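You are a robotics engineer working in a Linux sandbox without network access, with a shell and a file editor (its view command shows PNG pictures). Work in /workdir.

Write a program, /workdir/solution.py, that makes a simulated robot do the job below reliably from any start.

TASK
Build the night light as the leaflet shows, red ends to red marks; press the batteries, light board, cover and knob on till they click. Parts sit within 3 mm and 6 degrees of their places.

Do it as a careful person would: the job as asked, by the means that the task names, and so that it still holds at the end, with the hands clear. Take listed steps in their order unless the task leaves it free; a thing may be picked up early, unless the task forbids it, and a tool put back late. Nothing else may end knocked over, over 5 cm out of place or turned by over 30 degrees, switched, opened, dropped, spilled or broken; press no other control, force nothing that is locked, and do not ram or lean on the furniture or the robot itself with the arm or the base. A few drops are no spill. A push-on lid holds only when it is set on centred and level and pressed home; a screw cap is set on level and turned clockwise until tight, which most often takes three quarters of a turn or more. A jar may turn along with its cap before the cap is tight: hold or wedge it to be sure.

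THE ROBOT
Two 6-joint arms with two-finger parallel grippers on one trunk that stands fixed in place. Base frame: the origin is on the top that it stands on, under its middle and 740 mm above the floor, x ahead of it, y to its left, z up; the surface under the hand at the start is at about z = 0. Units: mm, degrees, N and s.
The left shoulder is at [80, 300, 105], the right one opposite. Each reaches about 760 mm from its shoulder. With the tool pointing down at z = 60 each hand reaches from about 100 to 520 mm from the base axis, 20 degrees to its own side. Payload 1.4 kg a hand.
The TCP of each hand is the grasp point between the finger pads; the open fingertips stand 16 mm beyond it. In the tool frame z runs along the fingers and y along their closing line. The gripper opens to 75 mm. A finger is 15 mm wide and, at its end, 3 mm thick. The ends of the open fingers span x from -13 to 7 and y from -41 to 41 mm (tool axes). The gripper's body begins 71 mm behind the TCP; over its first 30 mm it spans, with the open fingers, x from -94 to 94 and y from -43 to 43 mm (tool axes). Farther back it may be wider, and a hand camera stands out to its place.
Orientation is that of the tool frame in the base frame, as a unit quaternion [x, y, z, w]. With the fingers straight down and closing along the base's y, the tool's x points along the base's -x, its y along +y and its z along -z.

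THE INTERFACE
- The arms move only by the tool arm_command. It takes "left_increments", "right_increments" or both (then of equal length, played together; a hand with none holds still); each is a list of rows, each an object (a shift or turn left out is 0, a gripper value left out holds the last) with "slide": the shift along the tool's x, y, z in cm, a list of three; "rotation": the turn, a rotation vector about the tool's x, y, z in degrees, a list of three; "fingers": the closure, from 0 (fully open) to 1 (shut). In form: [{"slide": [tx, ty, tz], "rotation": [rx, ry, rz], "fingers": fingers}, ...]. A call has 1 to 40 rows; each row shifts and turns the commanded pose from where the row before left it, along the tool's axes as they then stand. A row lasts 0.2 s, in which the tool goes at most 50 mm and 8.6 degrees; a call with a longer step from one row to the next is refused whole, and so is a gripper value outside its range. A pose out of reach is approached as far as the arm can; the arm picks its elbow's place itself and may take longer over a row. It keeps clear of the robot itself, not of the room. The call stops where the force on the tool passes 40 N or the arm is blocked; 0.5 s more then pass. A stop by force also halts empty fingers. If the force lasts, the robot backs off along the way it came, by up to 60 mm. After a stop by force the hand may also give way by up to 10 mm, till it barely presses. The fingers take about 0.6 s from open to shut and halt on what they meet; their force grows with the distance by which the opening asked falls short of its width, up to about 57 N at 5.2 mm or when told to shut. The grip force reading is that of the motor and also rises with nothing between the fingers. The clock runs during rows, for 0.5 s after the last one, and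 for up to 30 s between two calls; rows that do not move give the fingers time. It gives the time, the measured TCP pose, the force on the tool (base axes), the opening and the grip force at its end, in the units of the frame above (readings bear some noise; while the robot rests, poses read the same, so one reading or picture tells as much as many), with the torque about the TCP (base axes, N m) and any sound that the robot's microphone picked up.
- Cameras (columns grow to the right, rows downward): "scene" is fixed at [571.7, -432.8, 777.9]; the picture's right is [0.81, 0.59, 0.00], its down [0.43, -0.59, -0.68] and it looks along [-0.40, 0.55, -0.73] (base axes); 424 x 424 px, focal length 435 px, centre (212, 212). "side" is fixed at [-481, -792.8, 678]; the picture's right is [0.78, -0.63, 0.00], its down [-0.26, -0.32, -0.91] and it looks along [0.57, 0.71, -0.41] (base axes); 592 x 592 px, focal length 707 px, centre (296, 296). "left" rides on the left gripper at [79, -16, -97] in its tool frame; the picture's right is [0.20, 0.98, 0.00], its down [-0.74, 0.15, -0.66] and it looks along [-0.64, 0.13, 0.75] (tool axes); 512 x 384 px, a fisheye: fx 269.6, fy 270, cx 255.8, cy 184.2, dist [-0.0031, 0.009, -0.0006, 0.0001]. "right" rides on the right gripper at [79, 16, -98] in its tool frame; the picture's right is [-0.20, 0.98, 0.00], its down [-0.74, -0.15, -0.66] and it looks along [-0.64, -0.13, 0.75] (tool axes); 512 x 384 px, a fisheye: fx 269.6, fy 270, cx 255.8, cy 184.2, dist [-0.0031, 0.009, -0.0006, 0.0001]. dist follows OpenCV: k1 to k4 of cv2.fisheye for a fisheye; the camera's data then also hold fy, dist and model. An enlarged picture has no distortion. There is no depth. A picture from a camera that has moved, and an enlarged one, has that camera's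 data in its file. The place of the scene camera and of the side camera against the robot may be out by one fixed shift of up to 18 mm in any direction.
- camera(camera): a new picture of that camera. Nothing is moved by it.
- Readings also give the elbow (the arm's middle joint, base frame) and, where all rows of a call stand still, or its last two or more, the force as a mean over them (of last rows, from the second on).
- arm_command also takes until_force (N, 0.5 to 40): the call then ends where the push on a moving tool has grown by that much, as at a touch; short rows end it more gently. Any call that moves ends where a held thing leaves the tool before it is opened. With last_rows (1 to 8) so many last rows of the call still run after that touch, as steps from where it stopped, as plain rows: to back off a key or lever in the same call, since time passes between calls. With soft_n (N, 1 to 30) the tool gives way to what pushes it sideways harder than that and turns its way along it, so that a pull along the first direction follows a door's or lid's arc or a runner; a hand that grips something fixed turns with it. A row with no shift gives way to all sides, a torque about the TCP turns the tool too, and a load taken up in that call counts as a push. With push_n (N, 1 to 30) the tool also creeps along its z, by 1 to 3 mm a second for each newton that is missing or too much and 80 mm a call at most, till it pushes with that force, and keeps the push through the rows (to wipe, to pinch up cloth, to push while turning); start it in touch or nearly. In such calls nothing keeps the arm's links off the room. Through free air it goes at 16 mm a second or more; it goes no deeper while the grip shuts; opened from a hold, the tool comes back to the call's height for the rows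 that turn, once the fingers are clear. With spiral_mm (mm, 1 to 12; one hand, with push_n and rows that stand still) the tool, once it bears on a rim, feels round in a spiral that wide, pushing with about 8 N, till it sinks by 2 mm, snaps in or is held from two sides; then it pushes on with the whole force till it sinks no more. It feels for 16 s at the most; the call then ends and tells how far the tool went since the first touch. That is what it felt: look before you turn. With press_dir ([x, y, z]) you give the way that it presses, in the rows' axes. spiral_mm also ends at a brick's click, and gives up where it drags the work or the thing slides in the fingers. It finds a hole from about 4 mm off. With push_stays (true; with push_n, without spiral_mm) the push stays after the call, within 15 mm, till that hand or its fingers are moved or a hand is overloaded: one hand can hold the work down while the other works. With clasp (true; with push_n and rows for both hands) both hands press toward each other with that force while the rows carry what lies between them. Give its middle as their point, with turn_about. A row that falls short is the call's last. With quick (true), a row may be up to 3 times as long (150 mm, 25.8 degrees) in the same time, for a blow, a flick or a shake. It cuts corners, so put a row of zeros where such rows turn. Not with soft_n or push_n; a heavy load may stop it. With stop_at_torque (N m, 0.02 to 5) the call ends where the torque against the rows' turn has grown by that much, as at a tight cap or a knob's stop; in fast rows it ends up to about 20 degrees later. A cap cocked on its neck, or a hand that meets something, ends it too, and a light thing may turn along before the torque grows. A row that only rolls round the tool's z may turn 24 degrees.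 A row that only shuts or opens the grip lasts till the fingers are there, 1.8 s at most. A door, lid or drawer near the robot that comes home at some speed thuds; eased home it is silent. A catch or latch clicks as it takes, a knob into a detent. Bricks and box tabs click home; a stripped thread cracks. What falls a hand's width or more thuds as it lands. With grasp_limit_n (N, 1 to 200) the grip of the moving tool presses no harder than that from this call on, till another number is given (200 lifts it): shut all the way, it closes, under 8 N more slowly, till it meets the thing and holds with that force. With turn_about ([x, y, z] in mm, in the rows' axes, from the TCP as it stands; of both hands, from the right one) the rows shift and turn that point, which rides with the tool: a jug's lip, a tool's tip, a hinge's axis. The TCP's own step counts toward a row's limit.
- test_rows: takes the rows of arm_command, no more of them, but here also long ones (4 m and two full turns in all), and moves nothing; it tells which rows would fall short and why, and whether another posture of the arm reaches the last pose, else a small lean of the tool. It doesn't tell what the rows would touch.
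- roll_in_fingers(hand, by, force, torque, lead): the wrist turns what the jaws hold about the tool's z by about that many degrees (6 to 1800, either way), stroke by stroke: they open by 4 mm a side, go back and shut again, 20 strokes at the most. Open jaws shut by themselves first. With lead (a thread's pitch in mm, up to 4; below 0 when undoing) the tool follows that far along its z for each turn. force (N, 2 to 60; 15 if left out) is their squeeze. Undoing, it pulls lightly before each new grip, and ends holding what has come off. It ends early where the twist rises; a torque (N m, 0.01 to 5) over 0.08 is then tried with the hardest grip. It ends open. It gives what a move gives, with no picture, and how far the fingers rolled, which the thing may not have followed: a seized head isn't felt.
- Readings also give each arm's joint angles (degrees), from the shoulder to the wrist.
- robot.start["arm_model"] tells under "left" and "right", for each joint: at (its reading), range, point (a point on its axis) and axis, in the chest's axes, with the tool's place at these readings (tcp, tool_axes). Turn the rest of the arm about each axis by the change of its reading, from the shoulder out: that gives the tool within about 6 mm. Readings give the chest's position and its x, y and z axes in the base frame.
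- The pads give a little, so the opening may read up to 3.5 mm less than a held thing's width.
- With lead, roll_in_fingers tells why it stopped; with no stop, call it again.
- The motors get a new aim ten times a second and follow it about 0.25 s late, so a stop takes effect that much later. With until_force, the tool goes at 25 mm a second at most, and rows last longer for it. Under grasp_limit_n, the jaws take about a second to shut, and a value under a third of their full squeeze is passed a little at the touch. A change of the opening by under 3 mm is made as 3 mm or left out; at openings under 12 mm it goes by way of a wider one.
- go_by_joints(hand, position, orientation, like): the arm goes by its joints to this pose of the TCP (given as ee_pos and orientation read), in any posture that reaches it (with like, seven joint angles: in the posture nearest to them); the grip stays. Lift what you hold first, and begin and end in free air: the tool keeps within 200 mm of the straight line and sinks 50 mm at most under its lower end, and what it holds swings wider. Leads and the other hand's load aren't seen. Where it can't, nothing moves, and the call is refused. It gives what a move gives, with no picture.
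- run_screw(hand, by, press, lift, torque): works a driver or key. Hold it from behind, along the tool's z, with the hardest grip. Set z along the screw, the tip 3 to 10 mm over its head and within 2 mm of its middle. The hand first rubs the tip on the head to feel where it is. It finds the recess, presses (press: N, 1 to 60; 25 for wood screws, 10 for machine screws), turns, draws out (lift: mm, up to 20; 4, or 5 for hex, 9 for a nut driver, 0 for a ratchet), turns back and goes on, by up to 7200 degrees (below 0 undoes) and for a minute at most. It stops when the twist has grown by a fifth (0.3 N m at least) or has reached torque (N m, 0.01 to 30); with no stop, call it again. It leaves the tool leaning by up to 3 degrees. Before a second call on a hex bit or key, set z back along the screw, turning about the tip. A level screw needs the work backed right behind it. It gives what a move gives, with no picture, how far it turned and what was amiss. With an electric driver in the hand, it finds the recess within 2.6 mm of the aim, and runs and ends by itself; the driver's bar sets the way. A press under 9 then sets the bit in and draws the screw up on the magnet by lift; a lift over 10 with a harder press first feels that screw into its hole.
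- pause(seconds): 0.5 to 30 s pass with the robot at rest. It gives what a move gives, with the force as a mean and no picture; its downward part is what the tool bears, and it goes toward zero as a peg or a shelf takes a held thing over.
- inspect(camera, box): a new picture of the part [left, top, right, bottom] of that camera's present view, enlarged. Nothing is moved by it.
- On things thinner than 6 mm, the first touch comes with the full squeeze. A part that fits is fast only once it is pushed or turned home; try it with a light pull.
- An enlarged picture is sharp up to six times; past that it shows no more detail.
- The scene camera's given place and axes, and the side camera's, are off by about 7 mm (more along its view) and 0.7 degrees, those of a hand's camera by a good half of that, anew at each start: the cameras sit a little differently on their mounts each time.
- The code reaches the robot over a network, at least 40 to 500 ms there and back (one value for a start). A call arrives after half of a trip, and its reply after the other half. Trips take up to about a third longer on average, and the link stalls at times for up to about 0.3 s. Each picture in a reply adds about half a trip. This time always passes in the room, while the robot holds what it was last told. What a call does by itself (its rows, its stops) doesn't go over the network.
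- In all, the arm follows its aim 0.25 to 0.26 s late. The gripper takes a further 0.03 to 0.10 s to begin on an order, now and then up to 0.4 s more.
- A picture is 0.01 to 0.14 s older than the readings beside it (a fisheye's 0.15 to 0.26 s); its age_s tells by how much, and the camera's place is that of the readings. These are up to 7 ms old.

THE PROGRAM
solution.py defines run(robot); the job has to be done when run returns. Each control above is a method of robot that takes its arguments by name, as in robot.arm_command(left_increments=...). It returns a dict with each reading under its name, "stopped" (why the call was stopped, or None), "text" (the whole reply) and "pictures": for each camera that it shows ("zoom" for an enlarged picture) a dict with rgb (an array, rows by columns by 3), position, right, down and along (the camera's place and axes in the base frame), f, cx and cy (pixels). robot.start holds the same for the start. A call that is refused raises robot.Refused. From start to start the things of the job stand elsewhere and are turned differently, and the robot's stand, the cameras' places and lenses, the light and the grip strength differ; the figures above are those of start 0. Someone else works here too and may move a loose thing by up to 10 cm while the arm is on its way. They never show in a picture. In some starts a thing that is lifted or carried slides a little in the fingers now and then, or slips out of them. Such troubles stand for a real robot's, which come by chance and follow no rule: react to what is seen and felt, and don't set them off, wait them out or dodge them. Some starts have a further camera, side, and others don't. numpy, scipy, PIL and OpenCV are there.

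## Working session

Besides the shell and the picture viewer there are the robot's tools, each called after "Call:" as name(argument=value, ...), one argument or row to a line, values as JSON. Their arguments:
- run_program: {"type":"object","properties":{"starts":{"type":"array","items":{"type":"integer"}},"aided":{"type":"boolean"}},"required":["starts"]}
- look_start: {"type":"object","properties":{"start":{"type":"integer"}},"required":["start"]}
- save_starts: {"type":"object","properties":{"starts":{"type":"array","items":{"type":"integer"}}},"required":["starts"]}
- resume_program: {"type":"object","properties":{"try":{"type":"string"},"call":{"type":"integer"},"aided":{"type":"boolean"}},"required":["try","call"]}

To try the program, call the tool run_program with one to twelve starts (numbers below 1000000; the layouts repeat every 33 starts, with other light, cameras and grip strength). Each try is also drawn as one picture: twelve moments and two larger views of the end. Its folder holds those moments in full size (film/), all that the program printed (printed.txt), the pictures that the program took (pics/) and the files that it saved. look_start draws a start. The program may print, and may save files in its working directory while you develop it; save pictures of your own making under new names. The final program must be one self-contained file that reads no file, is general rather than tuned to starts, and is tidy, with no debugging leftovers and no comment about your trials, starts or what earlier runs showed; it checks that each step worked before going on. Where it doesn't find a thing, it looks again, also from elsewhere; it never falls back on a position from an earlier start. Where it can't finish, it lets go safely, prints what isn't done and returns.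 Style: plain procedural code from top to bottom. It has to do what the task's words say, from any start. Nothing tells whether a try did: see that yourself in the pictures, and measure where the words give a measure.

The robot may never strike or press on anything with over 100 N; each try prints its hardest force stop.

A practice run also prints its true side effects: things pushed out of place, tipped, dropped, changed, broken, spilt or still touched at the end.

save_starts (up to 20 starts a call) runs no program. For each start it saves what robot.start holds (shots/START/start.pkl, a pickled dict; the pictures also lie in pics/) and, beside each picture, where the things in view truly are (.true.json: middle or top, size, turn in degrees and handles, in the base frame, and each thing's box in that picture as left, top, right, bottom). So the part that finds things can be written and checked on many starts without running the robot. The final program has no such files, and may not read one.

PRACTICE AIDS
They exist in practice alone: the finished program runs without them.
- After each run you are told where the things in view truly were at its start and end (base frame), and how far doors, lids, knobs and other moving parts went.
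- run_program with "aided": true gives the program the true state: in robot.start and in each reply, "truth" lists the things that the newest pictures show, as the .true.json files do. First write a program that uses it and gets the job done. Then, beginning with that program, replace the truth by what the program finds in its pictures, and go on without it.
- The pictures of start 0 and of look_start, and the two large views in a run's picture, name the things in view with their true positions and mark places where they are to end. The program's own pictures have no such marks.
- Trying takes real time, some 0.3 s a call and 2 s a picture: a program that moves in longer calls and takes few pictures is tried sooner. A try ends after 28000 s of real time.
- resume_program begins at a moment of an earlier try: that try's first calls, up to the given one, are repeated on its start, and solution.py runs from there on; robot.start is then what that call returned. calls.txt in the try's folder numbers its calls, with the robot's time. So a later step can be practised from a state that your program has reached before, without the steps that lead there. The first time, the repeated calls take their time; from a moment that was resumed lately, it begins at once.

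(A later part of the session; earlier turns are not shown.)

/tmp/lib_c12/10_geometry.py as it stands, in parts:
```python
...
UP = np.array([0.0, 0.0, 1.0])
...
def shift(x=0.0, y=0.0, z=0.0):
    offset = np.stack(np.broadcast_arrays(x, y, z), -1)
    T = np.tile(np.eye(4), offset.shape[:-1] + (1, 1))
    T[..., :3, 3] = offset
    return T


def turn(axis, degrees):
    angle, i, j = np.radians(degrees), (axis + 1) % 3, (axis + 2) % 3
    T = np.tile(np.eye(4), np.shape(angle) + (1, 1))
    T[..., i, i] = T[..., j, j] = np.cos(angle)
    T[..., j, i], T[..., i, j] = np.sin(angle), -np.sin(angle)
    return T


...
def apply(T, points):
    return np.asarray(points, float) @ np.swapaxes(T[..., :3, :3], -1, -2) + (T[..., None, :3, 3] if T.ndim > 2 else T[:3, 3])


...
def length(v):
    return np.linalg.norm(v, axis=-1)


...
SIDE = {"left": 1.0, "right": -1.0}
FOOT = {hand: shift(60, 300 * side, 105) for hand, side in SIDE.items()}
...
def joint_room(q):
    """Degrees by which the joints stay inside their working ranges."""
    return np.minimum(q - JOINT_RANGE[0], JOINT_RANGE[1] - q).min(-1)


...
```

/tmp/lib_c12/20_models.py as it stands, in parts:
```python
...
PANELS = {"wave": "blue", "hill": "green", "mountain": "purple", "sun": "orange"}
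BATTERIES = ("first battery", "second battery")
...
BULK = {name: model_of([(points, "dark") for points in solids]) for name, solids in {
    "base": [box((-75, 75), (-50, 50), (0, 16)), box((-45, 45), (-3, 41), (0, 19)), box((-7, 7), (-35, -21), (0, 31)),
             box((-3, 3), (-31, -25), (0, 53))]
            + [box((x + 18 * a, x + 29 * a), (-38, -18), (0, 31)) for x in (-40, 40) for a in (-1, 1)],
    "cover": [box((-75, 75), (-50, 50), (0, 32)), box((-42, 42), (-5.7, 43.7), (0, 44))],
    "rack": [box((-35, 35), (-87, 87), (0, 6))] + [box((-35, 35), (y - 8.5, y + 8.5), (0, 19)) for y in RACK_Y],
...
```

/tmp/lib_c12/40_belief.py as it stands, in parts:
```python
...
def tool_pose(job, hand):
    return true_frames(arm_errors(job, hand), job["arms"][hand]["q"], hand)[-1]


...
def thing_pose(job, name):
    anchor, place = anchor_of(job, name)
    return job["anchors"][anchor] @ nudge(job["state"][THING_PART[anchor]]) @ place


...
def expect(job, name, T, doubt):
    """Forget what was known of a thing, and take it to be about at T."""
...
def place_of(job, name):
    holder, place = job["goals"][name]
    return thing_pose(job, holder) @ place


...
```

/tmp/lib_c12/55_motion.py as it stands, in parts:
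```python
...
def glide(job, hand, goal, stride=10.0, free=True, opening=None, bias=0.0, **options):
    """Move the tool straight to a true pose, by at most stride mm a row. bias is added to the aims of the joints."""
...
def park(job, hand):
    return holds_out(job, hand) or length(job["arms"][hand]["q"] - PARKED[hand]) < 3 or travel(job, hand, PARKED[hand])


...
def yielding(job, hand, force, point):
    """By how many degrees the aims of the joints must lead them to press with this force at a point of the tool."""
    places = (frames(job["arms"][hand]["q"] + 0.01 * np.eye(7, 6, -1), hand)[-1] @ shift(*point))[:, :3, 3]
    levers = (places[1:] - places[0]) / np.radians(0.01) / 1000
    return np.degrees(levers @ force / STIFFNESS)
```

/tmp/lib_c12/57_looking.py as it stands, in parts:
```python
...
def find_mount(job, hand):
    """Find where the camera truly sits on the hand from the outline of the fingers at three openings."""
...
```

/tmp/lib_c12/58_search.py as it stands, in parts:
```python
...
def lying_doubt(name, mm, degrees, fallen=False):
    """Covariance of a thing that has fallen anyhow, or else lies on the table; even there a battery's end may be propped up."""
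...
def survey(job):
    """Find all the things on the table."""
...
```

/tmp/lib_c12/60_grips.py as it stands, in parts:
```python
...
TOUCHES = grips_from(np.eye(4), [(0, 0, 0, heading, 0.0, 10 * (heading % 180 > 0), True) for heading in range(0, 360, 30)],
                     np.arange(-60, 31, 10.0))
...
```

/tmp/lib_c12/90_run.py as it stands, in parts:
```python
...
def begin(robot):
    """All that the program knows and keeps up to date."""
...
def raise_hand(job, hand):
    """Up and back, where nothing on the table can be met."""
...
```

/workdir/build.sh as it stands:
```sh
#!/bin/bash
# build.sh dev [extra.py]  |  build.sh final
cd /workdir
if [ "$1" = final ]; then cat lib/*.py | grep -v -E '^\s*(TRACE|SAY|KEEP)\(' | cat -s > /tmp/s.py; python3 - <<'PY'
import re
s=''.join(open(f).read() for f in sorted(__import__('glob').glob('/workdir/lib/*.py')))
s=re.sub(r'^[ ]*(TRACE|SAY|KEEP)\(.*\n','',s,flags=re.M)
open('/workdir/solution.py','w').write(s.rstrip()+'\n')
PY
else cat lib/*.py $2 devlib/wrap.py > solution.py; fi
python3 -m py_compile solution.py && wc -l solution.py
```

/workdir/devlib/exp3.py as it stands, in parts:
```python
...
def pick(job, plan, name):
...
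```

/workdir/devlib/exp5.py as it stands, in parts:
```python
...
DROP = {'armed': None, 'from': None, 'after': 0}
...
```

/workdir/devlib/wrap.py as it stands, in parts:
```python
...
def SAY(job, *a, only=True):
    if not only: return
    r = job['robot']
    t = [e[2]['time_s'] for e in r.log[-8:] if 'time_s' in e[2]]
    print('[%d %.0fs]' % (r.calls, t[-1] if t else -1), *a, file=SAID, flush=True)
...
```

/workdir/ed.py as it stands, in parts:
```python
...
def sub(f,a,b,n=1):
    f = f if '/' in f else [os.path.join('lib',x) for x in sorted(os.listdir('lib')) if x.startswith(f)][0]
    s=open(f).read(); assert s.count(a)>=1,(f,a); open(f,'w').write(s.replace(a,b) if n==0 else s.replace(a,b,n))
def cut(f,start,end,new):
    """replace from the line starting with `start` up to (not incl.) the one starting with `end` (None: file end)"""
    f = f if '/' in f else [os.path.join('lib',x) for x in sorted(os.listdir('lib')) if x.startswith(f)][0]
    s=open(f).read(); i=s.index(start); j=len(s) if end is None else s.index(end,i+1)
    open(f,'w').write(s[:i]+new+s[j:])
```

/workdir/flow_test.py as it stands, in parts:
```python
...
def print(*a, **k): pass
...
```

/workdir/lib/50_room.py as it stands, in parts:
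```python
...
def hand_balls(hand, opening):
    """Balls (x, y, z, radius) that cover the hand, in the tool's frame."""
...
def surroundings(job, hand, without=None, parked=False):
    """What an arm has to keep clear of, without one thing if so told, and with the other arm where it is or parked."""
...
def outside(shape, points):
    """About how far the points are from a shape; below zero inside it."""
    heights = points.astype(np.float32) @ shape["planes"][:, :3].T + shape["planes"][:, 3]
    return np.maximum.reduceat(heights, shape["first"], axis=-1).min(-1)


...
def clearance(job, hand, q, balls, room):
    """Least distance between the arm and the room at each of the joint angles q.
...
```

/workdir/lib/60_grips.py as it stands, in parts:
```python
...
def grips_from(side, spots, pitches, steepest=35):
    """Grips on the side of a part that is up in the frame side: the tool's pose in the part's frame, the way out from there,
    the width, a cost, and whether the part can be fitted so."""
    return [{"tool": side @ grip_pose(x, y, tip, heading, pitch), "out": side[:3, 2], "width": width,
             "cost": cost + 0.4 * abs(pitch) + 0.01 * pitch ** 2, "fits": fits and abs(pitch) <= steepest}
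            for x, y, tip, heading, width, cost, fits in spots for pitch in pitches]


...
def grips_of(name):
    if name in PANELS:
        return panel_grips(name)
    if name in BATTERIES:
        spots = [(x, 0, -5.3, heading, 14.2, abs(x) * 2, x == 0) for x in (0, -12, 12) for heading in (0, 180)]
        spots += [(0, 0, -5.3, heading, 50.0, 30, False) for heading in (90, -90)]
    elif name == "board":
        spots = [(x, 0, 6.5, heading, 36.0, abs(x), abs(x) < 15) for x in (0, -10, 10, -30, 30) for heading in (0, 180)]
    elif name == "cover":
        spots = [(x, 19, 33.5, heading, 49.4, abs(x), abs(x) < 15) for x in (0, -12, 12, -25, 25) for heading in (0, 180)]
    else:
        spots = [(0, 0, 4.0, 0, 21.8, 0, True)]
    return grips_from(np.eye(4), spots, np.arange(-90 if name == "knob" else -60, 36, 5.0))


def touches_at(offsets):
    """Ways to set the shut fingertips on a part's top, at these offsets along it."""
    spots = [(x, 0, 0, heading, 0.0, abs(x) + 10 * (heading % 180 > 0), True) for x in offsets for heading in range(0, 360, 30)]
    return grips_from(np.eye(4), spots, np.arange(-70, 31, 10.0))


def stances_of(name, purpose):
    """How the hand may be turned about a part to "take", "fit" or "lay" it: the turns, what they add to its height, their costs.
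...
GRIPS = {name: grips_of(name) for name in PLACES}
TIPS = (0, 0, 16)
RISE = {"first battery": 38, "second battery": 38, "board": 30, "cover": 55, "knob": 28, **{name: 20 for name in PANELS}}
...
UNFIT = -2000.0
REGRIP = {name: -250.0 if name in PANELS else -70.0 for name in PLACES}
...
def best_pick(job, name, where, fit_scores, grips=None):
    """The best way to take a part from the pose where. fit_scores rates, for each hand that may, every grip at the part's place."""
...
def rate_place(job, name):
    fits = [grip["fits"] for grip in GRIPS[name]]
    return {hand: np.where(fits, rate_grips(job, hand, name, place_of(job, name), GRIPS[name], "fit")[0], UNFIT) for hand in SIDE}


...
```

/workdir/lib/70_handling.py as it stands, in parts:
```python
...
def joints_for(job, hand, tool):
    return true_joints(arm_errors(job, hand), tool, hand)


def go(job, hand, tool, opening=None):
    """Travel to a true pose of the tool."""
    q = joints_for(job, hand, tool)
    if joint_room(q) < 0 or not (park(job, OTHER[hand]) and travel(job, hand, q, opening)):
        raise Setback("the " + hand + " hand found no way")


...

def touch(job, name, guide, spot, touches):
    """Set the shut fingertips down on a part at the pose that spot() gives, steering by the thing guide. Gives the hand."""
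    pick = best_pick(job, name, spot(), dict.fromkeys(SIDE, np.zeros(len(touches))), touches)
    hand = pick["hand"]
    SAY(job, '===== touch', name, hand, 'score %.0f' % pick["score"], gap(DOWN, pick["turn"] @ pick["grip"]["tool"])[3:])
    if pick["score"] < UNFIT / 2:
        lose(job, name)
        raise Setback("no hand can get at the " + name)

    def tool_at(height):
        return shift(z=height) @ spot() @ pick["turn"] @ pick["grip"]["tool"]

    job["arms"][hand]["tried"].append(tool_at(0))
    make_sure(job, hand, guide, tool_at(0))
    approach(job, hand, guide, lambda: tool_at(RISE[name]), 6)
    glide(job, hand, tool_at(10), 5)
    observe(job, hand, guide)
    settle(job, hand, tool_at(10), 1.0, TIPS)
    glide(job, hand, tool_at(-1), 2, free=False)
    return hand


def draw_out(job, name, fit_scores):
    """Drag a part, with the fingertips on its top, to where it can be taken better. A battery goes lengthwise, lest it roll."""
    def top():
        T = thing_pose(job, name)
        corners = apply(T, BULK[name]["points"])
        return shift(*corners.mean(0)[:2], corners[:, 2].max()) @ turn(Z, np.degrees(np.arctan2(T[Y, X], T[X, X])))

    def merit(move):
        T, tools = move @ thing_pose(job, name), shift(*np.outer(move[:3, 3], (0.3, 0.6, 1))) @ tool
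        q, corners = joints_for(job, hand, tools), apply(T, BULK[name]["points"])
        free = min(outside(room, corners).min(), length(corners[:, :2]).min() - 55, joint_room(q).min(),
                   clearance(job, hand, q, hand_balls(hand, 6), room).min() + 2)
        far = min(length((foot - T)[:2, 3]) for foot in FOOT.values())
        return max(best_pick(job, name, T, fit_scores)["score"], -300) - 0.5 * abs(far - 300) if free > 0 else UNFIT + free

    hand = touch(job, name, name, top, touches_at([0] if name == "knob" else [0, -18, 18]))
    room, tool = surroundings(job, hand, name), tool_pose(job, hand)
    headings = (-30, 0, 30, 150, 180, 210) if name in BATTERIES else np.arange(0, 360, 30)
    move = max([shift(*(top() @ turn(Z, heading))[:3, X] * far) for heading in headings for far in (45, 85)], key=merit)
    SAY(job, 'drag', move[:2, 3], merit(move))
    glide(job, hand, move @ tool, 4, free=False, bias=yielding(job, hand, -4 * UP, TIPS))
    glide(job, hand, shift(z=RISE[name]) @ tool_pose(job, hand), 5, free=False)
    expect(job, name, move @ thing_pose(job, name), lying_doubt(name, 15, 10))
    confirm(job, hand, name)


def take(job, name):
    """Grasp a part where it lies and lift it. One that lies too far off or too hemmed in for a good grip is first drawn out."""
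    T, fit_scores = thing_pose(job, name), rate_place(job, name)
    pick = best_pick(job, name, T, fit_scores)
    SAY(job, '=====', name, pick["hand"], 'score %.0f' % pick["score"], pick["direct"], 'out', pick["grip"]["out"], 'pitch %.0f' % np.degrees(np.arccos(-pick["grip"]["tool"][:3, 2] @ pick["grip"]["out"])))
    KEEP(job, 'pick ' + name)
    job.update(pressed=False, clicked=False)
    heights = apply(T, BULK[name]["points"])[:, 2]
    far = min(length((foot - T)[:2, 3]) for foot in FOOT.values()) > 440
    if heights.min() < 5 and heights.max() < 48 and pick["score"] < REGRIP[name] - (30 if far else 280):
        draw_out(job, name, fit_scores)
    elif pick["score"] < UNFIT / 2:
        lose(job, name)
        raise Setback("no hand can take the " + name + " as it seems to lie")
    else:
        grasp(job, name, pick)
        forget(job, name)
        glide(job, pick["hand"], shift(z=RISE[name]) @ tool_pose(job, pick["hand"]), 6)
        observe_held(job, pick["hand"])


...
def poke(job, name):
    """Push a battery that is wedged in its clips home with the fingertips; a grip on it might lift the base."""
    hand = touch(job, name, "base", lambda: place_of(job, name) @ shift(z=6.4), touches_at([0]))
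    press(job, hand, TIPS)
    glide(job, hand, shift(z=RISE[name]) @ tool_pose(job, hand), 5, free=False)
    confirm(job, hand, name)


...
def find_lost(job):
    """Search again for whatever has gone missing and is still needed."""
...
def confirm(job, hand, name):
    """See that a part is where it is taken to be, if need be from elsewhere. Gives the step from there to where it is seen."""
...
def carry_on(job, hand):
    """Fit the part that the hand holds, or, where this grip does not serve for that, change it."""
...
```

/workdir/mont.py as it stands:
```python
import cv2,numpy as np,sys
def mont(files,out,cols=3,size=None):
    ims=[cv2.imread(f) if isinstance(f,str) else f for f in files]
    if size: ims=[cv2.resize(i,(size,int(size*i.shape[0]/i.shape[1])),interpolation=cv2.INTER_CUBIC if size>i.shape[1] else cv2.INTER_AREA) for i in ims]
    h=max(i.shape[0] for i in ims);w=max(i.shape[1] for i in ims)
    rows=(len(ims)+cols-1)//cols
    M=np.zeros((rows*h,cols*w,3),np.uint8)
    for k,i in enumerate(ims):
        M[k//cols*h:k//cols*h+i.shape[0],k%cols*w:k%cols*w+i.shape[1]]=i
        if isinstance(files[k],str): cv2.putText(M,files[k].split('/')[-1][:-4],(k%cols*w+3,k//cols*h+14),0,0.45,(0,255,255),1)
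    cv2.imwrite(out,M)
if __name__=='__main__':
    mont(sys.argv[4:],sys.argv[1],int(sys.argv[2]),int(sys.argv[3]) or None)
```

```bash
cd /workdir && cut -c1-170 runs/046_start107/said.txt; rm -f v/*.png; python3 mont.py v/a.png 5 300 $(ls runs/046_start107/t0*.jpg | head -30)
```

```text
[0 200s] ===== second battery left score -672 False out [0. 0. 1.] pitch 20
[0 200s] ===== touch second battery left score 40 [  5.2   9.1 -59.8]
[2 212s]   #1 observe second battery share 1.00 n 129 odd 18 moved [-2.7 -1.  -1.2  3.4  0.9 -1.6]
[4 214s]   #2 observe second battery share 0.95 n 144 odd 17 moved [ 0.2 -0.5  0.4 -3.6 -0.8 -1.2]
[6 216s]   #3 observe second battery share 0.98 n 136 odd 17 moved [ 0.1 -0.5  0.7  3.4 -0.9 -0.8]
[8 221s] drag [ 65.7 -54. ] 57.278636647711565
[11 233s]   #4 UNSEEN second battery share 0.00 n 0 odd -1 moved [ 0.  0.  0. -0. -0. -0.]
[13 239s]   #5 UNSEEN second battery share 0.00 n 0 odd -1 moved [ 0. -0.  0. -0.  0.  0.]
[15 244s]   #6 UNSEEN second battery share 0.21 n 15 odd -1 moved [-56.1 -37.9  -5.9  -0.1  -1.2  -2.5]
[17 249s]   #7 UNSEEN second battery share 0.00 n 0 odd -1 moved [-0.  0.  0.  0.  0.  0.]
[17 249s] SETBACK the second battery is not seen where it was left
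[19 252s]   mark second battery [116.2 232.5] 0.48
[20 252s]   fallen second battery [(0.073, array([113., 232.,  13.])), (0.07, array([113., 232.,  14.])), (0.067, array([102., 223.,  14.])), (0.068, array([108., 216.,  
[23 259s]   mark second battery [113.8 233.7] 0.73
[24 259s]   #8 found 0.85 True second battery share 0.99 n 100 odd 4 moved [-1.1  0.4 -2.6 -0.4 -0.2  3.3]
[24 259s] ===== second battery left score -688 False out [0. 0. 1.] pitch 20
[24 259s] ===== touch second battery left score 15 [19.5 -5.2 29.7]
[26 271s]   #9 observe second battery share 0.81 n 108 odd 3 moved [-0.5 -0.2  1.3 -0.   1.8 -0.6]
[28 273s]   #10 observe second battery share 0.86 n 125 odd 1 moved [ 0.7 -0.5  0.  -0.1 -0.1  0.2]
[30 278s] drag [ 63.2 -56.8] 60.33585802358044
[33 290s]   #11 UNSEEN second battery share 0.00 n 0 odd -1 moved [ 0.  0.  0.  0. -0.  0.]
[35 296s]   #12 UNSEEN second battery share 0.00 n 0 odd -1 moved [-0. -0.  0. -0.  0.  0.]
[37 302s]   #13 UNSEEN second battery share 0.00 n 0 odd -1 moved [ 0. -0.  0.  0.  0. -0.]
[39 307s]   #14 UNSEEN second battery share 0.00 n 0 odd -1 moved [ 0.  0. -0. -0.  0. -0.]
[39 307s] SETBACK the second battery is not seen where it was left
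[41 310s]   mark second battery [116.1 232.6] 0.73
[42 310s]   #15 found 0.84 True second battery share 0.93 n 92 odd 9 moved [-1.5  1.7 -3.4  2.6 -0.9  2.3]
[42 310s] ===== second battery left score -632 False out [0. 0. 1.] pitch 20
[42 310s] ===== touch second battery left score 12 [ 23.5  23.5 -87.8]
[44 318s]   #16 observe second battery share 0.97 n 116 odd 4 moved [-0.7 -0.4 -0.7  1.2 -0.1 -0.1]
[45 320s]   STOPPED <re.Match object; span=(330, 358), match='as far as the arm can: row 2'> 5.2
[46 320s]   #17 observe second battery share 0.96 n 131 odd 6 moved [ 0.2 -0.2  0.1 -1.7 -0.3 -0.2]
[47 321s]   STOPPED <re.Match object; span=(330, 358), match='as far as the arm can: row 1'> 5.2
[48 322s]   STOPPED <re.Match object; span=(329, 357), match='as far as the arm can: row 1'> 5.2
[49 323s]   STOPPED <re.Match object; span=(332, 360), match='as far as the arm can: row 1'> 5.2
[50 324s]   STOPPED <re.Match object; span=(329, 357), match='as far as the arm can: row 1'> 5.2
[51 325s]   STOPPED <re.Match object; span=(330, 358), match='as far as the arm can: row 1'> 5.2
[51 325s]     unsettled [-14.3  -0.6  22.2  -0.9   0.2   0.1]
[52 330s] drag [-18.9 -82.9] 34.820256976170626
[55 340s]   #18 observe second battery share 0.94 n 59 odd 23 moved [-59.7  23.1  -0.4  -0.3   1.  -13.8]
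[55 340s] ===== second battery right score -1929 True out [0. 0. 1.] pitch 5
[55 340s] ===== touch second battery left score 22 [ 10.5  18.1 -59.4]
[57 348s]   #19 observe second battery share 0.99 n 138 odd 7 moved [ 1.2  0.6  1.5  1.1 -1.4 -0.5]
[59 350s]   #20 observe second battery share 0.99 n 129 odd 6 moved [ 0.5  0.4  0.5  0.5 -0.4  0. ]
[60 353s] drag [ 46.8 -71. ] 63.56067980787827
[63 365s]   #21 UNSEEN second battery share 0.00 n 0 odd -1 moved [-0.  0.  0.  0. -0.  0.]
[65 370s]   #22 UNSEEN second battery share 0.00 n 0 odd -1 moved [ 0. -0. -0. -0. -0. -0.]
[67 376s]   #23 UNSEEN second battery share 0.00 n 0 odd -1 moved [-0. -0.  0. -0.  0.  0.]
[69 382s]   #24 UNSEEN second battery share 0.00 n 0 odd -1 moved [ 0.  0.  0. -0.  0.  0.]
[69 382s] SETBACK the second battery is not seen where it was left
[72 394s]   mark second battery [102.4 203. ] 0.64
[73 394s]   #25 found 0.82 True second battery share 0.89 n 64 odd 2 moved [ -6.1  -0.4  -4.8   0.1  -0.3 -11.6]
[73 394s] ===== second battery right score -1929 True out [0. 0. 1.] pitch 5
[73 394s] ===== touch second battery left score 4 [-14.1  14.1 -32.7]
[76 408s]   #26 observe second battery share 1.00 n 129 odd 3 moved [ 1.1  1.8 -0.5 -0.4 -1.5 -1. ]
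[78 410s]   #27 observe second battery share 0.97 n 154 odd 2 moved [ 0.3  0.6  0.1 -0.1 -0.8 -0.8]
[80 415s] drag [ 41.9 -74. ] 61.815636122157045
[83 428s]   #28 UNSEEN second battery share 0.00 n 0 odd -1 moved [ 0. -0.  0. -0. -0.  0.]
[85 434s]   #29 UNSEEN second battery share 0.00 n 0 odd -1 moved [ 0. -0.  0. -0. -0. -0.]
[87 439s]   #30 UNSEEN second battery share 0.00 n 0 odd -1 moved [ 0.  0. -0. -0.  0.  0.]
[89 443s]   #31 UNSEEN second battery share 0.00 n 0 odd -1 moved [-0.  0.  0. -0.  0.  0.]
[89 443s] SETBACK the second battery is not seen where it was left
[91 447s]   fallen second battery [(0.039, array([109., 201.,  15.])), (0.038, array([ 95., 194.,  23.])), (0.039, array([112., 199.,   9.])), (0.039, array([113., 199., 
[94 454s]   mark second battery [110.1 199.7] 0.65
[95 454s]   #32 found 0.83 True second battery share 0.98 n 111 odd 1 moved [ 0.5 -1.  -1.4  0.  -2.7 20.9]
[95 454s] ===== second battery left score -89 False out [0. 0. 1.] pitch 5
[97 462s]   #33 observe second battery share 0.99 n 136 odd 12 moved [-0.9 -0.8 -0.1 -0.   4.  -1.3]
[101 469s]     unsettled [-0.1  1.   1.5  0.   0.3  0.1]
[102 470s] closed second battery 12.9 [ 0.8 -0.5  0.3 -0.3 -0.   0.4]
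[104 473s]   #34 held second battery share 0.91 n 99 odd -1 moved [-0.2  0.2 -0.5  0.1  0.9  0.3]
[104 473s] halt second battery [129.2 146.5   7.4]
[106 481s]   #35 held second battery share 0.85 n 94 odd -1 moved [ 0.2  0.2 -0.4  0.1 -0.3  0.2]
[117 499s]   #36 observe second battery share 0.87 n 83 odd 3 moved [-0.4  1.5 -3.9  0.5 -1.9  0.1]
[117 499s] ===== second battery right score 144 True out [0. 0. 1.] pitch 5
[120 513s]   #37 observe second battery share 1.00 n 132 odd 8 moved [-1.4 -0.  -1.1  0.1  3.2 -1.4]
[122 515s]   #38 observe second battery share 0.99 n 147 odd 3 moved [ 0.8  0.4 -0.4  0.   0.9 -0.4]
[126 522s] closed second battery 12.9 [ 0.1 -0.8 -0.9  0.2  0.  -0.1]
[128 524s]   #39 held second battery share 0.92 n 77 odd -1 moved [-0.1 -0.2  0.1 -0.2  0.6 -0.2]
[130 532s]   #40 observe base share 0.94 n 330 odd 2 moved [-0.7 -0.6 -0.5 -0.4  0.  -0.3]
[131 532s]   #41 held second battery share 0.95 n 79 odd -1 moved [-0.3 -0.1  0.3 -0.3  0.3 -0.3]
[133 536s]   #42 observe base share 0.93 n 363 odd 0 moved [ 0.   0.  -0.1 -0.1 -0.  -0.1]
[138 543s]     unsettled [-0.5  0.6 -1.7 -0.  -0.1 -0. ]
[138 543s] try second battery base (0, 0) 0
[139 546s] down second battery [-0.   0.3  4.7 -0.2 -0.   0. ] [1.9 1.5 3.5]
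[141 550s]   pressed 11 True [-1.4 -1.   9.6]
[146 558s]   #43 observe second battery share 0.95 n 104 odd 2 moved [-1.2 -0.4 -0.1  0.3 -0.3  0.2]
```

View /workdir/v/a.png

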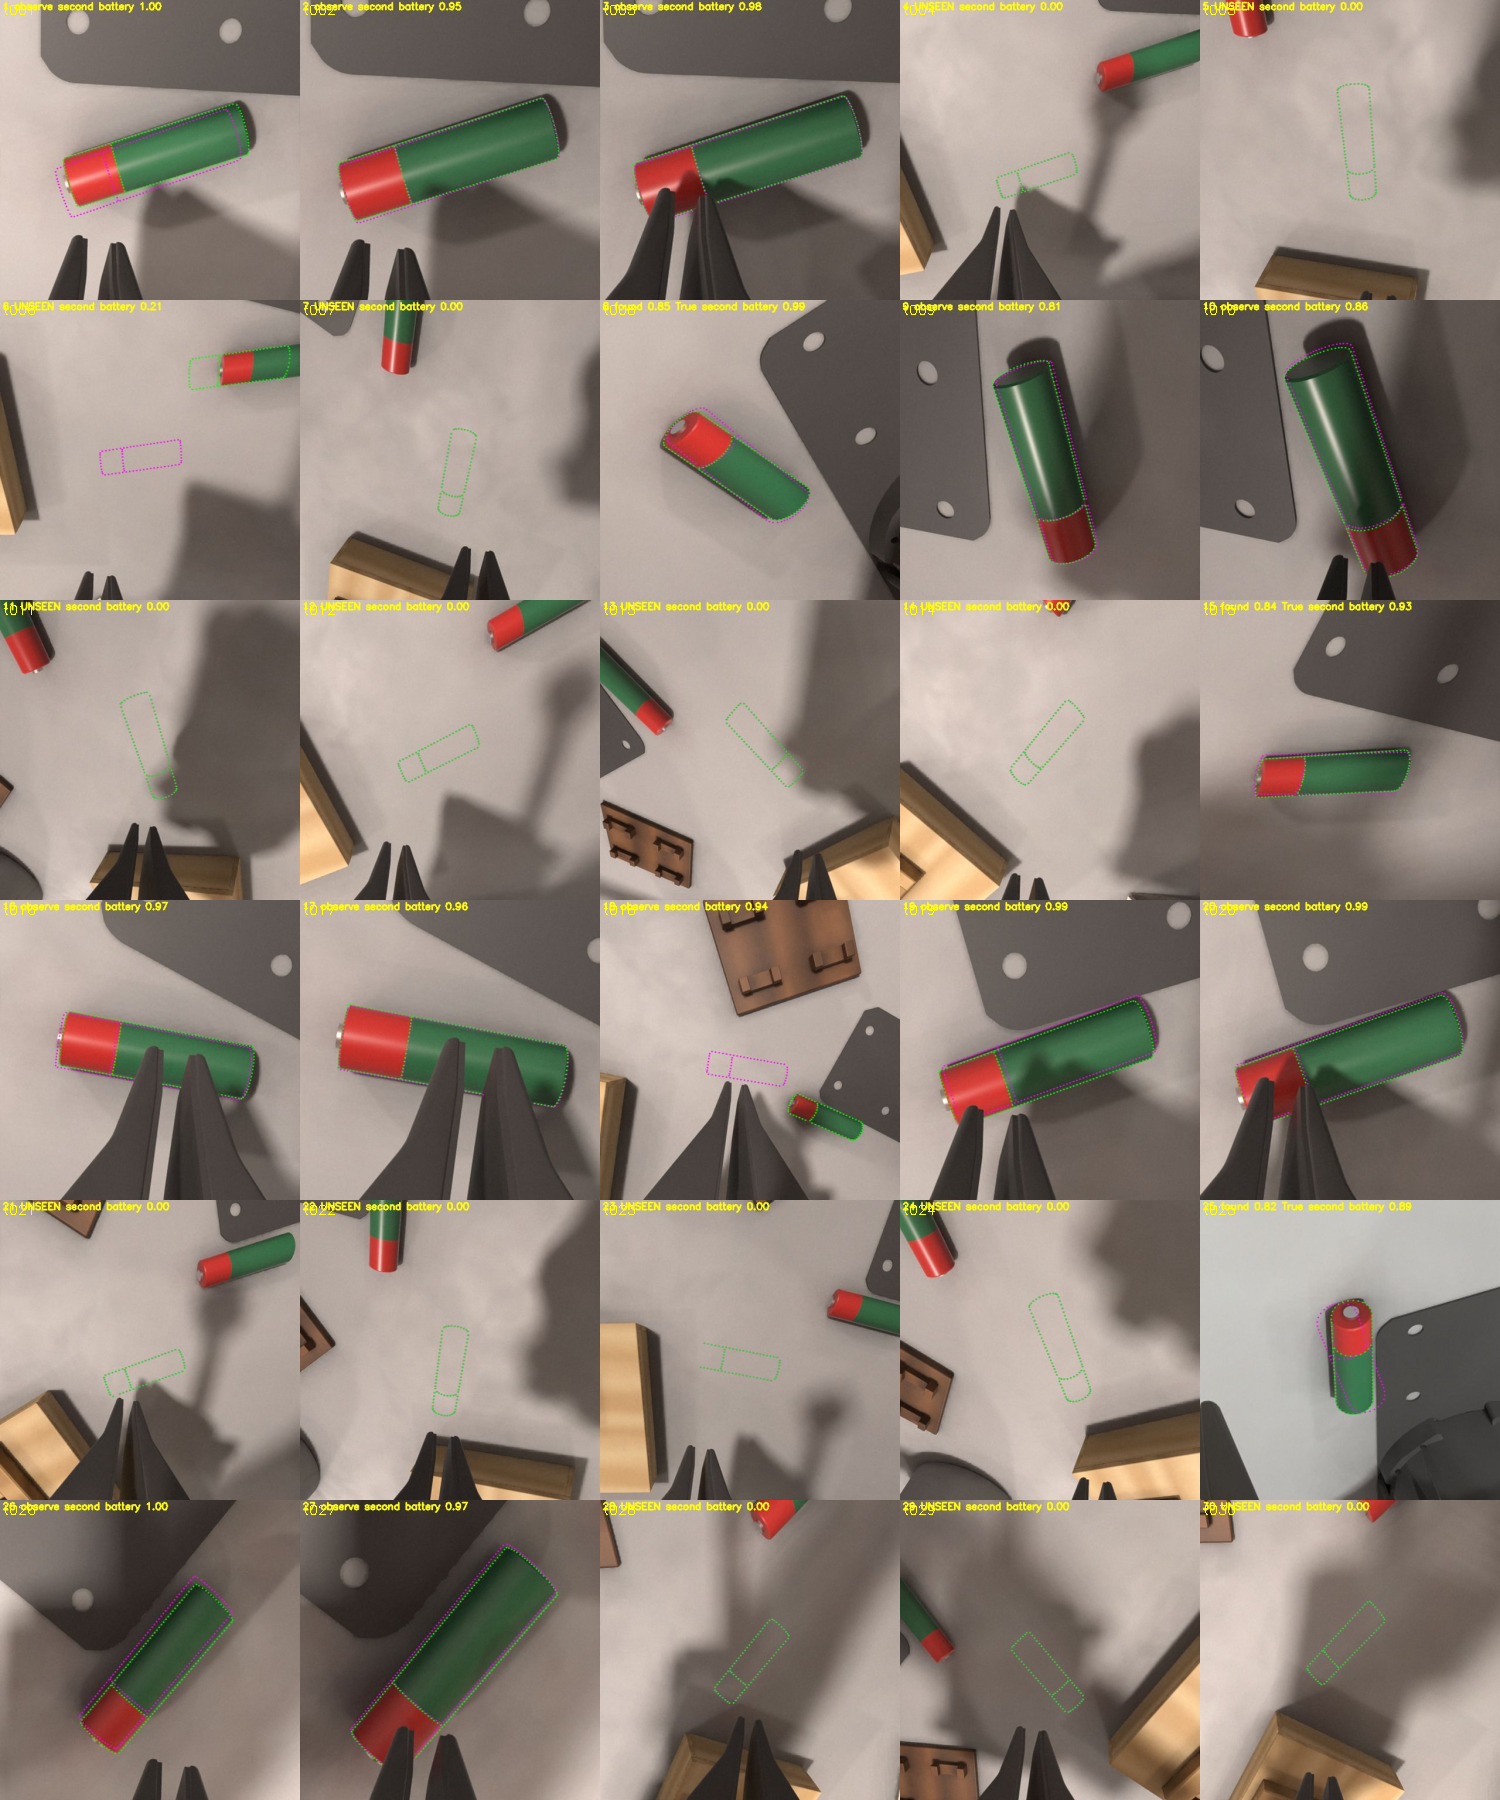

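```bash
cd /workdir && grep -h -A8 "===== touch board" runs/0[3-4]*/said.txt | cut -c1-150 | head -50; grep -c "===== touch" runs/0[2-4]*/said.txt | grep -v ":0"; python3 calls.py 046_start107 left 5 10; grep -n "board" lib/20_models.py
```

```text
[38 54s] ===== touch board left score 41 [  0. -40.   0.]
[41 65s]   #15 observe board share 0.99 n 220 odd 1 moved [ 3.5 -0.6  5.8 -0.4 -0.2  0.6]
[43 71s]   #16 observe board share 0.89 n 212 odd 3 moved [-1.8  1.2  0.3  0.7  0.2  0.2]
[45 72s]   #17 observe board share 0.87 n 216 odd 2 moved [-0.6  0.6  0.5  0.2  0.   0.1]
[47 74s]   #18 observe board share 0.87 n 205 odd 2 moved [-0.8  0.   0.3  0.1 -0.  -0.1]
[52 80s]     unsettled [ 0.3 -1.2 -0.4 -0.1  0.   0.1]
[56 89s]   #19 observe board share 0.94 n 126 odd 0 moved [-7.6 -5.1  0.5  0.1 -0.1  0.2]
[56 89s] ===== board left score 72 True out [0. 0. 1.] pitch 20
[58 95s]   #20 observe board share 0.79 n 260 odd 5 moved [-2.1  1.7 -0.3  0.1  0.4 -0.6]
--
[71 116s] ===== touch board left score 46 [  0. -30.   0.]
[73 122s]   #23 observe board share 0.93 n 238 odd 2 moved [ 0.1  1.7 -0.   0.6 -0.3  0.9]
[75 123s]   #24 observe board share 0.91 n 246 odd 5 moved [-0.8  1.3 -0.   0.4 -0.2  0.2]
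[77 125s]   #25 observe board share 0.86 n 216 odd 1 moved [ 0.3  1.3  0.3 -0.   0.1 -0. ]
[82 131s]     unsettled [-0.6 -0.8 -1.4  0.2 -0.1  0.1]
[86 140s]   #26 observe board share 0.96 n 120 odd 1 moved [-6.4 -3.9 -0.4  0.2 -0.3 -0.4]
[86 140s] ===== board left score 70 True out [0. 0. 1.] pitch 20
[88 146s]   #27 observe board share 0.79 n 262 odd 2 moved [-1.8  0.6 -0.1 -0.2  0.4 -0.4]
[92 152s]     unsettled [ 0.9 -1.6  1.5  0.4 -0.2 -0.2]
--
[38 59s] ===== touch board left score 41 [  0. -40.   0.]
[41 70s]   #16 observe board share 0.97 n 192 odd 2 moved [ 0.1  4.9  3.3 -0.2 -0.5  0.1]
[43 77s]   #17 UNSEEN board share 0.03 n 7 odd -1 moved [ 0.6 -0.   0.1  0.1 -0.3 -0.2]
[45 84s]   #18 UNSEEN board share 0.00 n 0 odd -1 moved [ 0.7  2.6  0.8  0.1  0.1 -0.2]
[45 84s] SETBACK the board is not where it was
[47 87s]   mark board [593.7 255. ] 0.42
[48 87s]   #19 found 0.60 True board share 0.84 n 233 odd 2 moved [-1.1 -0.7 -2.2  0.8  0.4 -2.1]
[48 87s] ===== board left score 92 True out [0. 0. 1.] pitch 25
[50 92s]   #20 observe board share 0.80 n 256 odd 1 moved [-0.6  1.2  1.   0.   0.1  0. ]
--
[38 62s] ===== touch board left score 41 [  0. -40.   0.]
[41 71s]   #16 observe board share 0.97 n 194 odd 3 moved [ 1.5  4.7  1.7  1.5 -0.8  0.8]
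[43 78s]   #17 observe board share 0.89 n 206 odd 5 moved [-4.5  3.1 -1.7  0.5  0.2 -0.1]
[45 80s]   #18 observe board share 0.87 n 218 odd 3 moved [-0.7  1.1  0.6 -0.2 -0.1  0.1]
[47 83s]   #19 observe board share 0.87 n 202 odd 8 moved [ 1.8 -0.7  0.  -0.3  0.   0.1]
[52 91s]     unsettled [-1.2  0.5 -1.  -0.1 -0.2 -0. ]
[56 101s]   #20 observe board share 0.92 n 133 odd 1 moved [-8.7 -1.8 -0.7  0.  -0.3 -0.8]
[56 101s] ===== board left score 73 True out [0. 0. 1.] pitch 20
[58 107s]   #21 observe board share 0.78 n 253 odd 3 moved [-0.6  2.7 -1.3 -0.2  0.  -0.6]
--
[109 198s] ===== touch board left score 41 [  0. -40.   0.]
[111 203s]   #35 observe board share 0.88 n 218 odd 4 moved [-0.2  2.9  0.8  0.7 -0.2  0.3]
[113 206s]   #36 observe board share 0.86 n 202 odd 2 moved [-0.6  0.3  0.6  0.1 -0.2  0.1]
[118 213s]     unsettled [ 1.2 -0.4  0.4  0.   0.  -0.1]
[122 223s]   #37 observe board share 0.94 n 127 odd 1 moved [-8.5 -5.4  0.4  0.2 -0.3 -0.1]
[122 223s] ===== board left score -1940 True out [0. 0. 1.] pitch 0
[122 223s] ===== touch board left score 51 [  0. -30.   0.]
[124 226s]   #38 observe board share 0.89 n 238 odd 6 moved [-1.4  1.3  0.5  0.6 -0.4  0.1]
[126 229s]   #39 observe board share 0.85 n 215 odd 1 moved [-0.2  0.6  0.7  0.2  0.  -0.2]
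[133 244s]   #40 observe board share 0.93 n 127 odd 1 moved [-1.6 -3.3  0.2  0.3 -0.2  0.4]
runs/039_start15/said.txt:2
runs/039_start48/said.txt:1
runs/039_start81/said.txt:1
runs/040_start48/said.txt:2
runs/040_start81/said.txt:2
runs/046_start107/said.txt:5
5 216.4 [120.1 215.1  39.1] F [ 0.1 -0.3  1.3] op 5.2 0.0 None None
6 inspect
7 218.2 [119.3 212.1  40.1] F [ 0.7  0.1 -0.5] op 5.2 0.0 None None
8 220.6 [118.6 212.5  30.4] F [-0.1 -0.3  2.7] op 5.2 0.2 None None
9 230.5 [187.9 155.   25.2] F [-1.4  1.2  0. ] op 5.2 0.1 None None
10 233.3 [189.5 153.6  61.5] F [ 0.7 -0.7 -1.3] op 5.2 0.0 None None
84:def board_solids():
149:          "board": board_solids(), **{name: battery_solids() for name in BATTERIES}, "knob": knob_solids(),
161:    "board": [box((-40, 40), (-18, 18), (0, 14.3))],
171:          "board": ("base", shift(0, 19, 16)), "cover": ("base", shift(0, 0, 10)), "knob": ("cover", shift(0, -28, 33)),
```

```bash
cd /workdir && python3 - <<'E'
from ed import *
sub('60', "for x in (0, -12, 12) for heading in (0, 180)]\n        spots += [(0, 0, -5.3", "for x in (0, -12, 12, -22, 22) for heading in (0, 180)]\n        spots += [(0, 0, -5.3")
sub('60', '''def touches_at(offsets):
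    """Ways to set the shut fingertips on a part's top, at these offsets along it."""
    spots = [(x, 0, 0, heading, 0.0, abs(x) + 10 * (heading % 180 > 0), True) for x in offsets for heading in range(0, 360, 30)]
    return grips_from(np.eye(4), spots, np.arange(-70, 31, 10.0))


''', '')
sub('60', '''TIPS = (0, 0, 16)''', '''TOUCHES = grips_from(np.eye(4), [(0, 0, 0, heading, 0.0, 10 * (heading % 180 > 0), True) for heading in range(0, 360, 30)],
                     np.arange(-70, 31, 10.0))
TIPS = (0, 0, 16)''')
sub('70', '''def touch(job, name, guide, spot, touches):''', '''def touch(job, name, guide, spot):''')
sub('70', '''np.zeros(len(touches))), touches)''', '''np.zeros(len(TOUCHES))), TOUCHES)''')
sub('70', '''lambda: place_of(job, name) @ shift(z=6.4), touches_at([0]))''', '''lambda: place_of(job, name) @ shift(z=6.4))''')
cut('70', 'def draw_out(job, name, fit_scores):', 'def take(job, name):', '''def draw_out(job, name, fit_scores):
    """Drag a flat part, with the fingertips on its top, to where it can be taken better."""
    def corners():
        return apply(thing_pose(job, name), BULK[name]["points"])

    def merit(move):
        T, points = move @ thing_pose(job, name), apply(move, corners())
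        q = joints_for(job, hand, shift(*np.outer(move[:3, 3], (0.3, 0.6, 1))) @ tool)
        free = min(outside(room, points).min(), length(points[:, :2]).min() - 55, joint_room(q).min(),
                   clearance(job, hand, q, hand_balls(hand, 6), room).min() + 2)
        return max(best_pick(job, name, T, fit_scores)["score"], -300) - abs(from_arms(T) - 300) / 2 if free > 0 else UNFIT + free

    hand = touch(job, name, name, lambda: shift(*corners().mean(0)[:2], corners()[:, 2].max()))
    room, tool = surroundings(job, hand, name), tool_pose(job, hand)
    move = max([shift(*turn(Z, heading)[:3, X] * far) for heading in range(0, 360, 30) for far in (45, 85)], key=merit)
    SAY(job, 'drag', move[:2, 3], merit(move))
    glide(job, hand, move @ tool, 4, free=False, bias=yielding(job, hand, -4 * UP, TIPS))
    glide(job, hand, shift(z=RISE[name]) @ tool_pose(job, hand), 5, free=False)
    expect(job, name, move @ thing_pose(job, name), lying_doubt(name, 15, 10))
    confirm(job, hand, name)


''')
sub('70', '''    far = min(length((foot - T)[:2, 3]) for foot in FOOT.values()) > 440
    if heights.min() < 5 and heights.max() < 48 and pick["score"] < REGRIP[name] - (30 if far else 280):
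''', '''    flat = name not in (*BATTERIES, "knob") and heights.min() < 5 and heights.max() < (8 if name in PANELS else 48)
    if flat and pick["score"] < REGRIP[name] - (30 if from_arms(T) > 440 else 280):
''')
sub('70', '''def go(job, hand, tool, opening=None):''', '''def from_arms(T):
    return min(length((foot - T)[:2, 3]) for foot in FOOT.values())


def go(job, hand, tool, opening=None):''')
E
grep -n "nearer_hand" -A3 lib/5[78]*.py | head -20; grep -n "BULK" lib/20_models.py; sed -n 155,168p lib/20_models.py; cat devlib/exp5.py
```

```text
lib/58_search.py:277:def nearer_hand(T):
lib/58_search.py-278-    return "left" if T[1, 3] > 0 else "right"
lib/58_search.py-279-
lib/58_search.py-280-
--
lib/58_search.py:288:    any(look_at(job, nearer_hand(thing_pose(job, "leaflet")), "leaflet", 450) for _ in range(3))
lib/58_search.py-289-
lib/58_search.py-290-
155:BULK = {name: model_of([(points, "dark") for points in solids]) for name, solids in {
BULK = {name: model_of([(points, "dark") for points in solids]) for name, solids in {
    "base": [box((-75, 75), (-50, 50), (0, 16)), box((-45, 45), (-3, 41), (0, 19)), box((-7, 7), (-35, -21), (0, 31)),
             box((-3, 3), (-31, -25), (0, 53))]
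            + [box((x + 18 * a, x + 29 * a), (-38, -18), (0, 31)) for x in (-40, 40) for a in (-1, 1)],
    "cover": [box((-75, 75), (-50, 50), (0, 32)), box((-42, 42), (-5.7, 43.7), (0, 44))],
    "rack": [box((-35, 35), (-87, 87), (0, 6))] + [box((-35, 35), (y - 8.5, y + 8.5), (0, 19)) for y in RACK_Y],
    "board": [box((-40, 40), (-18, 18), (0, 14.3))],
    **{name: [drum(0, 0, (-25, 25), 7.3, 12)[:, [2, 0, 1]]] for name in BATTERIES}, "knob": [drum(0, 0, (0, 17), 11.2, 12)],
    "rest": [box((-32, 32), (-40, 40), (0, 3))] + [box((8 * a, 24 * a), (-32, 32), (0, 13)) for a in (-1, 1)],
    "leaflet": [np.vstack([box((-218, 218), (-105, 105), (0,)), box((-218, 218), (32, 55), (272,))])],
    "wave": [box((-60, 60), (-2, 2), (0, 49))], "hill": [box((-60, 60), (-2, 2), (0, 73))],
    "mountain": [slab([(-60, 0), (60, 0), (60, 70), (38, 90), (0, 100), (-38, 90), (-60, 70)])],
    "sun": [box((-60, 60), (-2, 2), (0, 80)), drum(0, 86, (-2, 2), 43, 12)[:, [0, 2, 1]]]}.items()}



# ---------------------------------------------------------------- drop harness (practice only): panels only, each let fall once
DROP = {'armed': None, 'from': None, 'after': 0}
plain_send = send
def send(job, hand, joints, opening=None, **options):
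    arm = job['arms'][hand]
    if arm['holds'] and arm['holds'] == DROP['armed']:
        joints = np.array(joints)
        P = frames(np.vstack([arm['aim'], joints]), hand)[-1][:, :3, 3]
        gone = np.cumsum(length(np.diff(P, axis=0)))
        if gone[-1] > DROP['after']:
            k = int(np.argmax(gone > DROP['after'])); name = arm['holds']; DROP['armed'] = None
            if k: plain_send(job, hand, joints[:k])
            arm['holds'] = None
            rest = joints[k:k + 3]
            plain_send(job, hand, rest, 14)
            job['last seen'][name] = held_pose(job, hand)[:3, 3]
            SAY(job, 'DROPPED', name, held_pose(job, hand)[:3, 3])
            raise Setback('test drop')
        DROP['after'] -= gone[-1]
    return plain_send(job, hand, joints, opening, **options)
def run(robot):
    job = begin(robot)
    rnd = np.random.default_rng(int(abs(robot.start['left_ee_pos'][0] * 1000 + robot.start['right_ee_pos'][2] * 77)))
    for hand in SIDE:
        raise_hand(job, hand); find_mount(job, hand)
    survey(job)
    KEEP(job, 'surveyed')
    for name in PANELS:
        DROP.update(armed=name, after=rnd.uniform(15, 150))
        try:
            fit_part(job, name); print('fitted', name)
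        except Trouble as trouble:
            print('Stopped:', trouble); SAY(job, 'TROUBLE', trouble); KEEP(job, 'trouble')
            for hand, arm in job['arms'].items():
                if arm['holds']: let_go(job, hand)
            break
    for hand in SIDE: park(job, hand)
```

```bash
cd /workdir && sed '/^def run(robot):/,$d' devlib/exp5.py > devlib/exp14.py && cat >> devlib/exp14.py <<'E'
def tried_drag(job, name):
    before = thing_pose(job, name)
    try:
        draw_out(job, name, rate_place(job, name))
        print('dragged', name, (thing_pose(job, name) - before)[:3, 3])
    except Setback as s:
        print('drag failed', name, s)
def run(robot):
    job = begin(robot)
    for hand in SIDE:
        raise_hand(job, hand); find_mount(job, hand)
    survey(job)
    tried_drag(job, 'cover')
    for name in ('hill', 'wave'):
        DROP.update(armed=name, after=120)
        try:
            find_lost(job)
            take(job, name)
            carry_on(job, next(h for h, a in job['arms'].items() if a['holds']))
        except Setback as s:
            print(s)
        find_lost(job)
        print(name, 'top', apply(thing_pose(job, name), BULK[name]['points'])[:, 2].max())
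        if apply(thing_pose(job, name), BULK[name]['points'])[:, 2].max() < 8: tried_drag(job, name)
    for hand in SIDE: park(job, hand)
E
./build.sh dev devlib/exp14.py
```

```text
2388 solution.py
```

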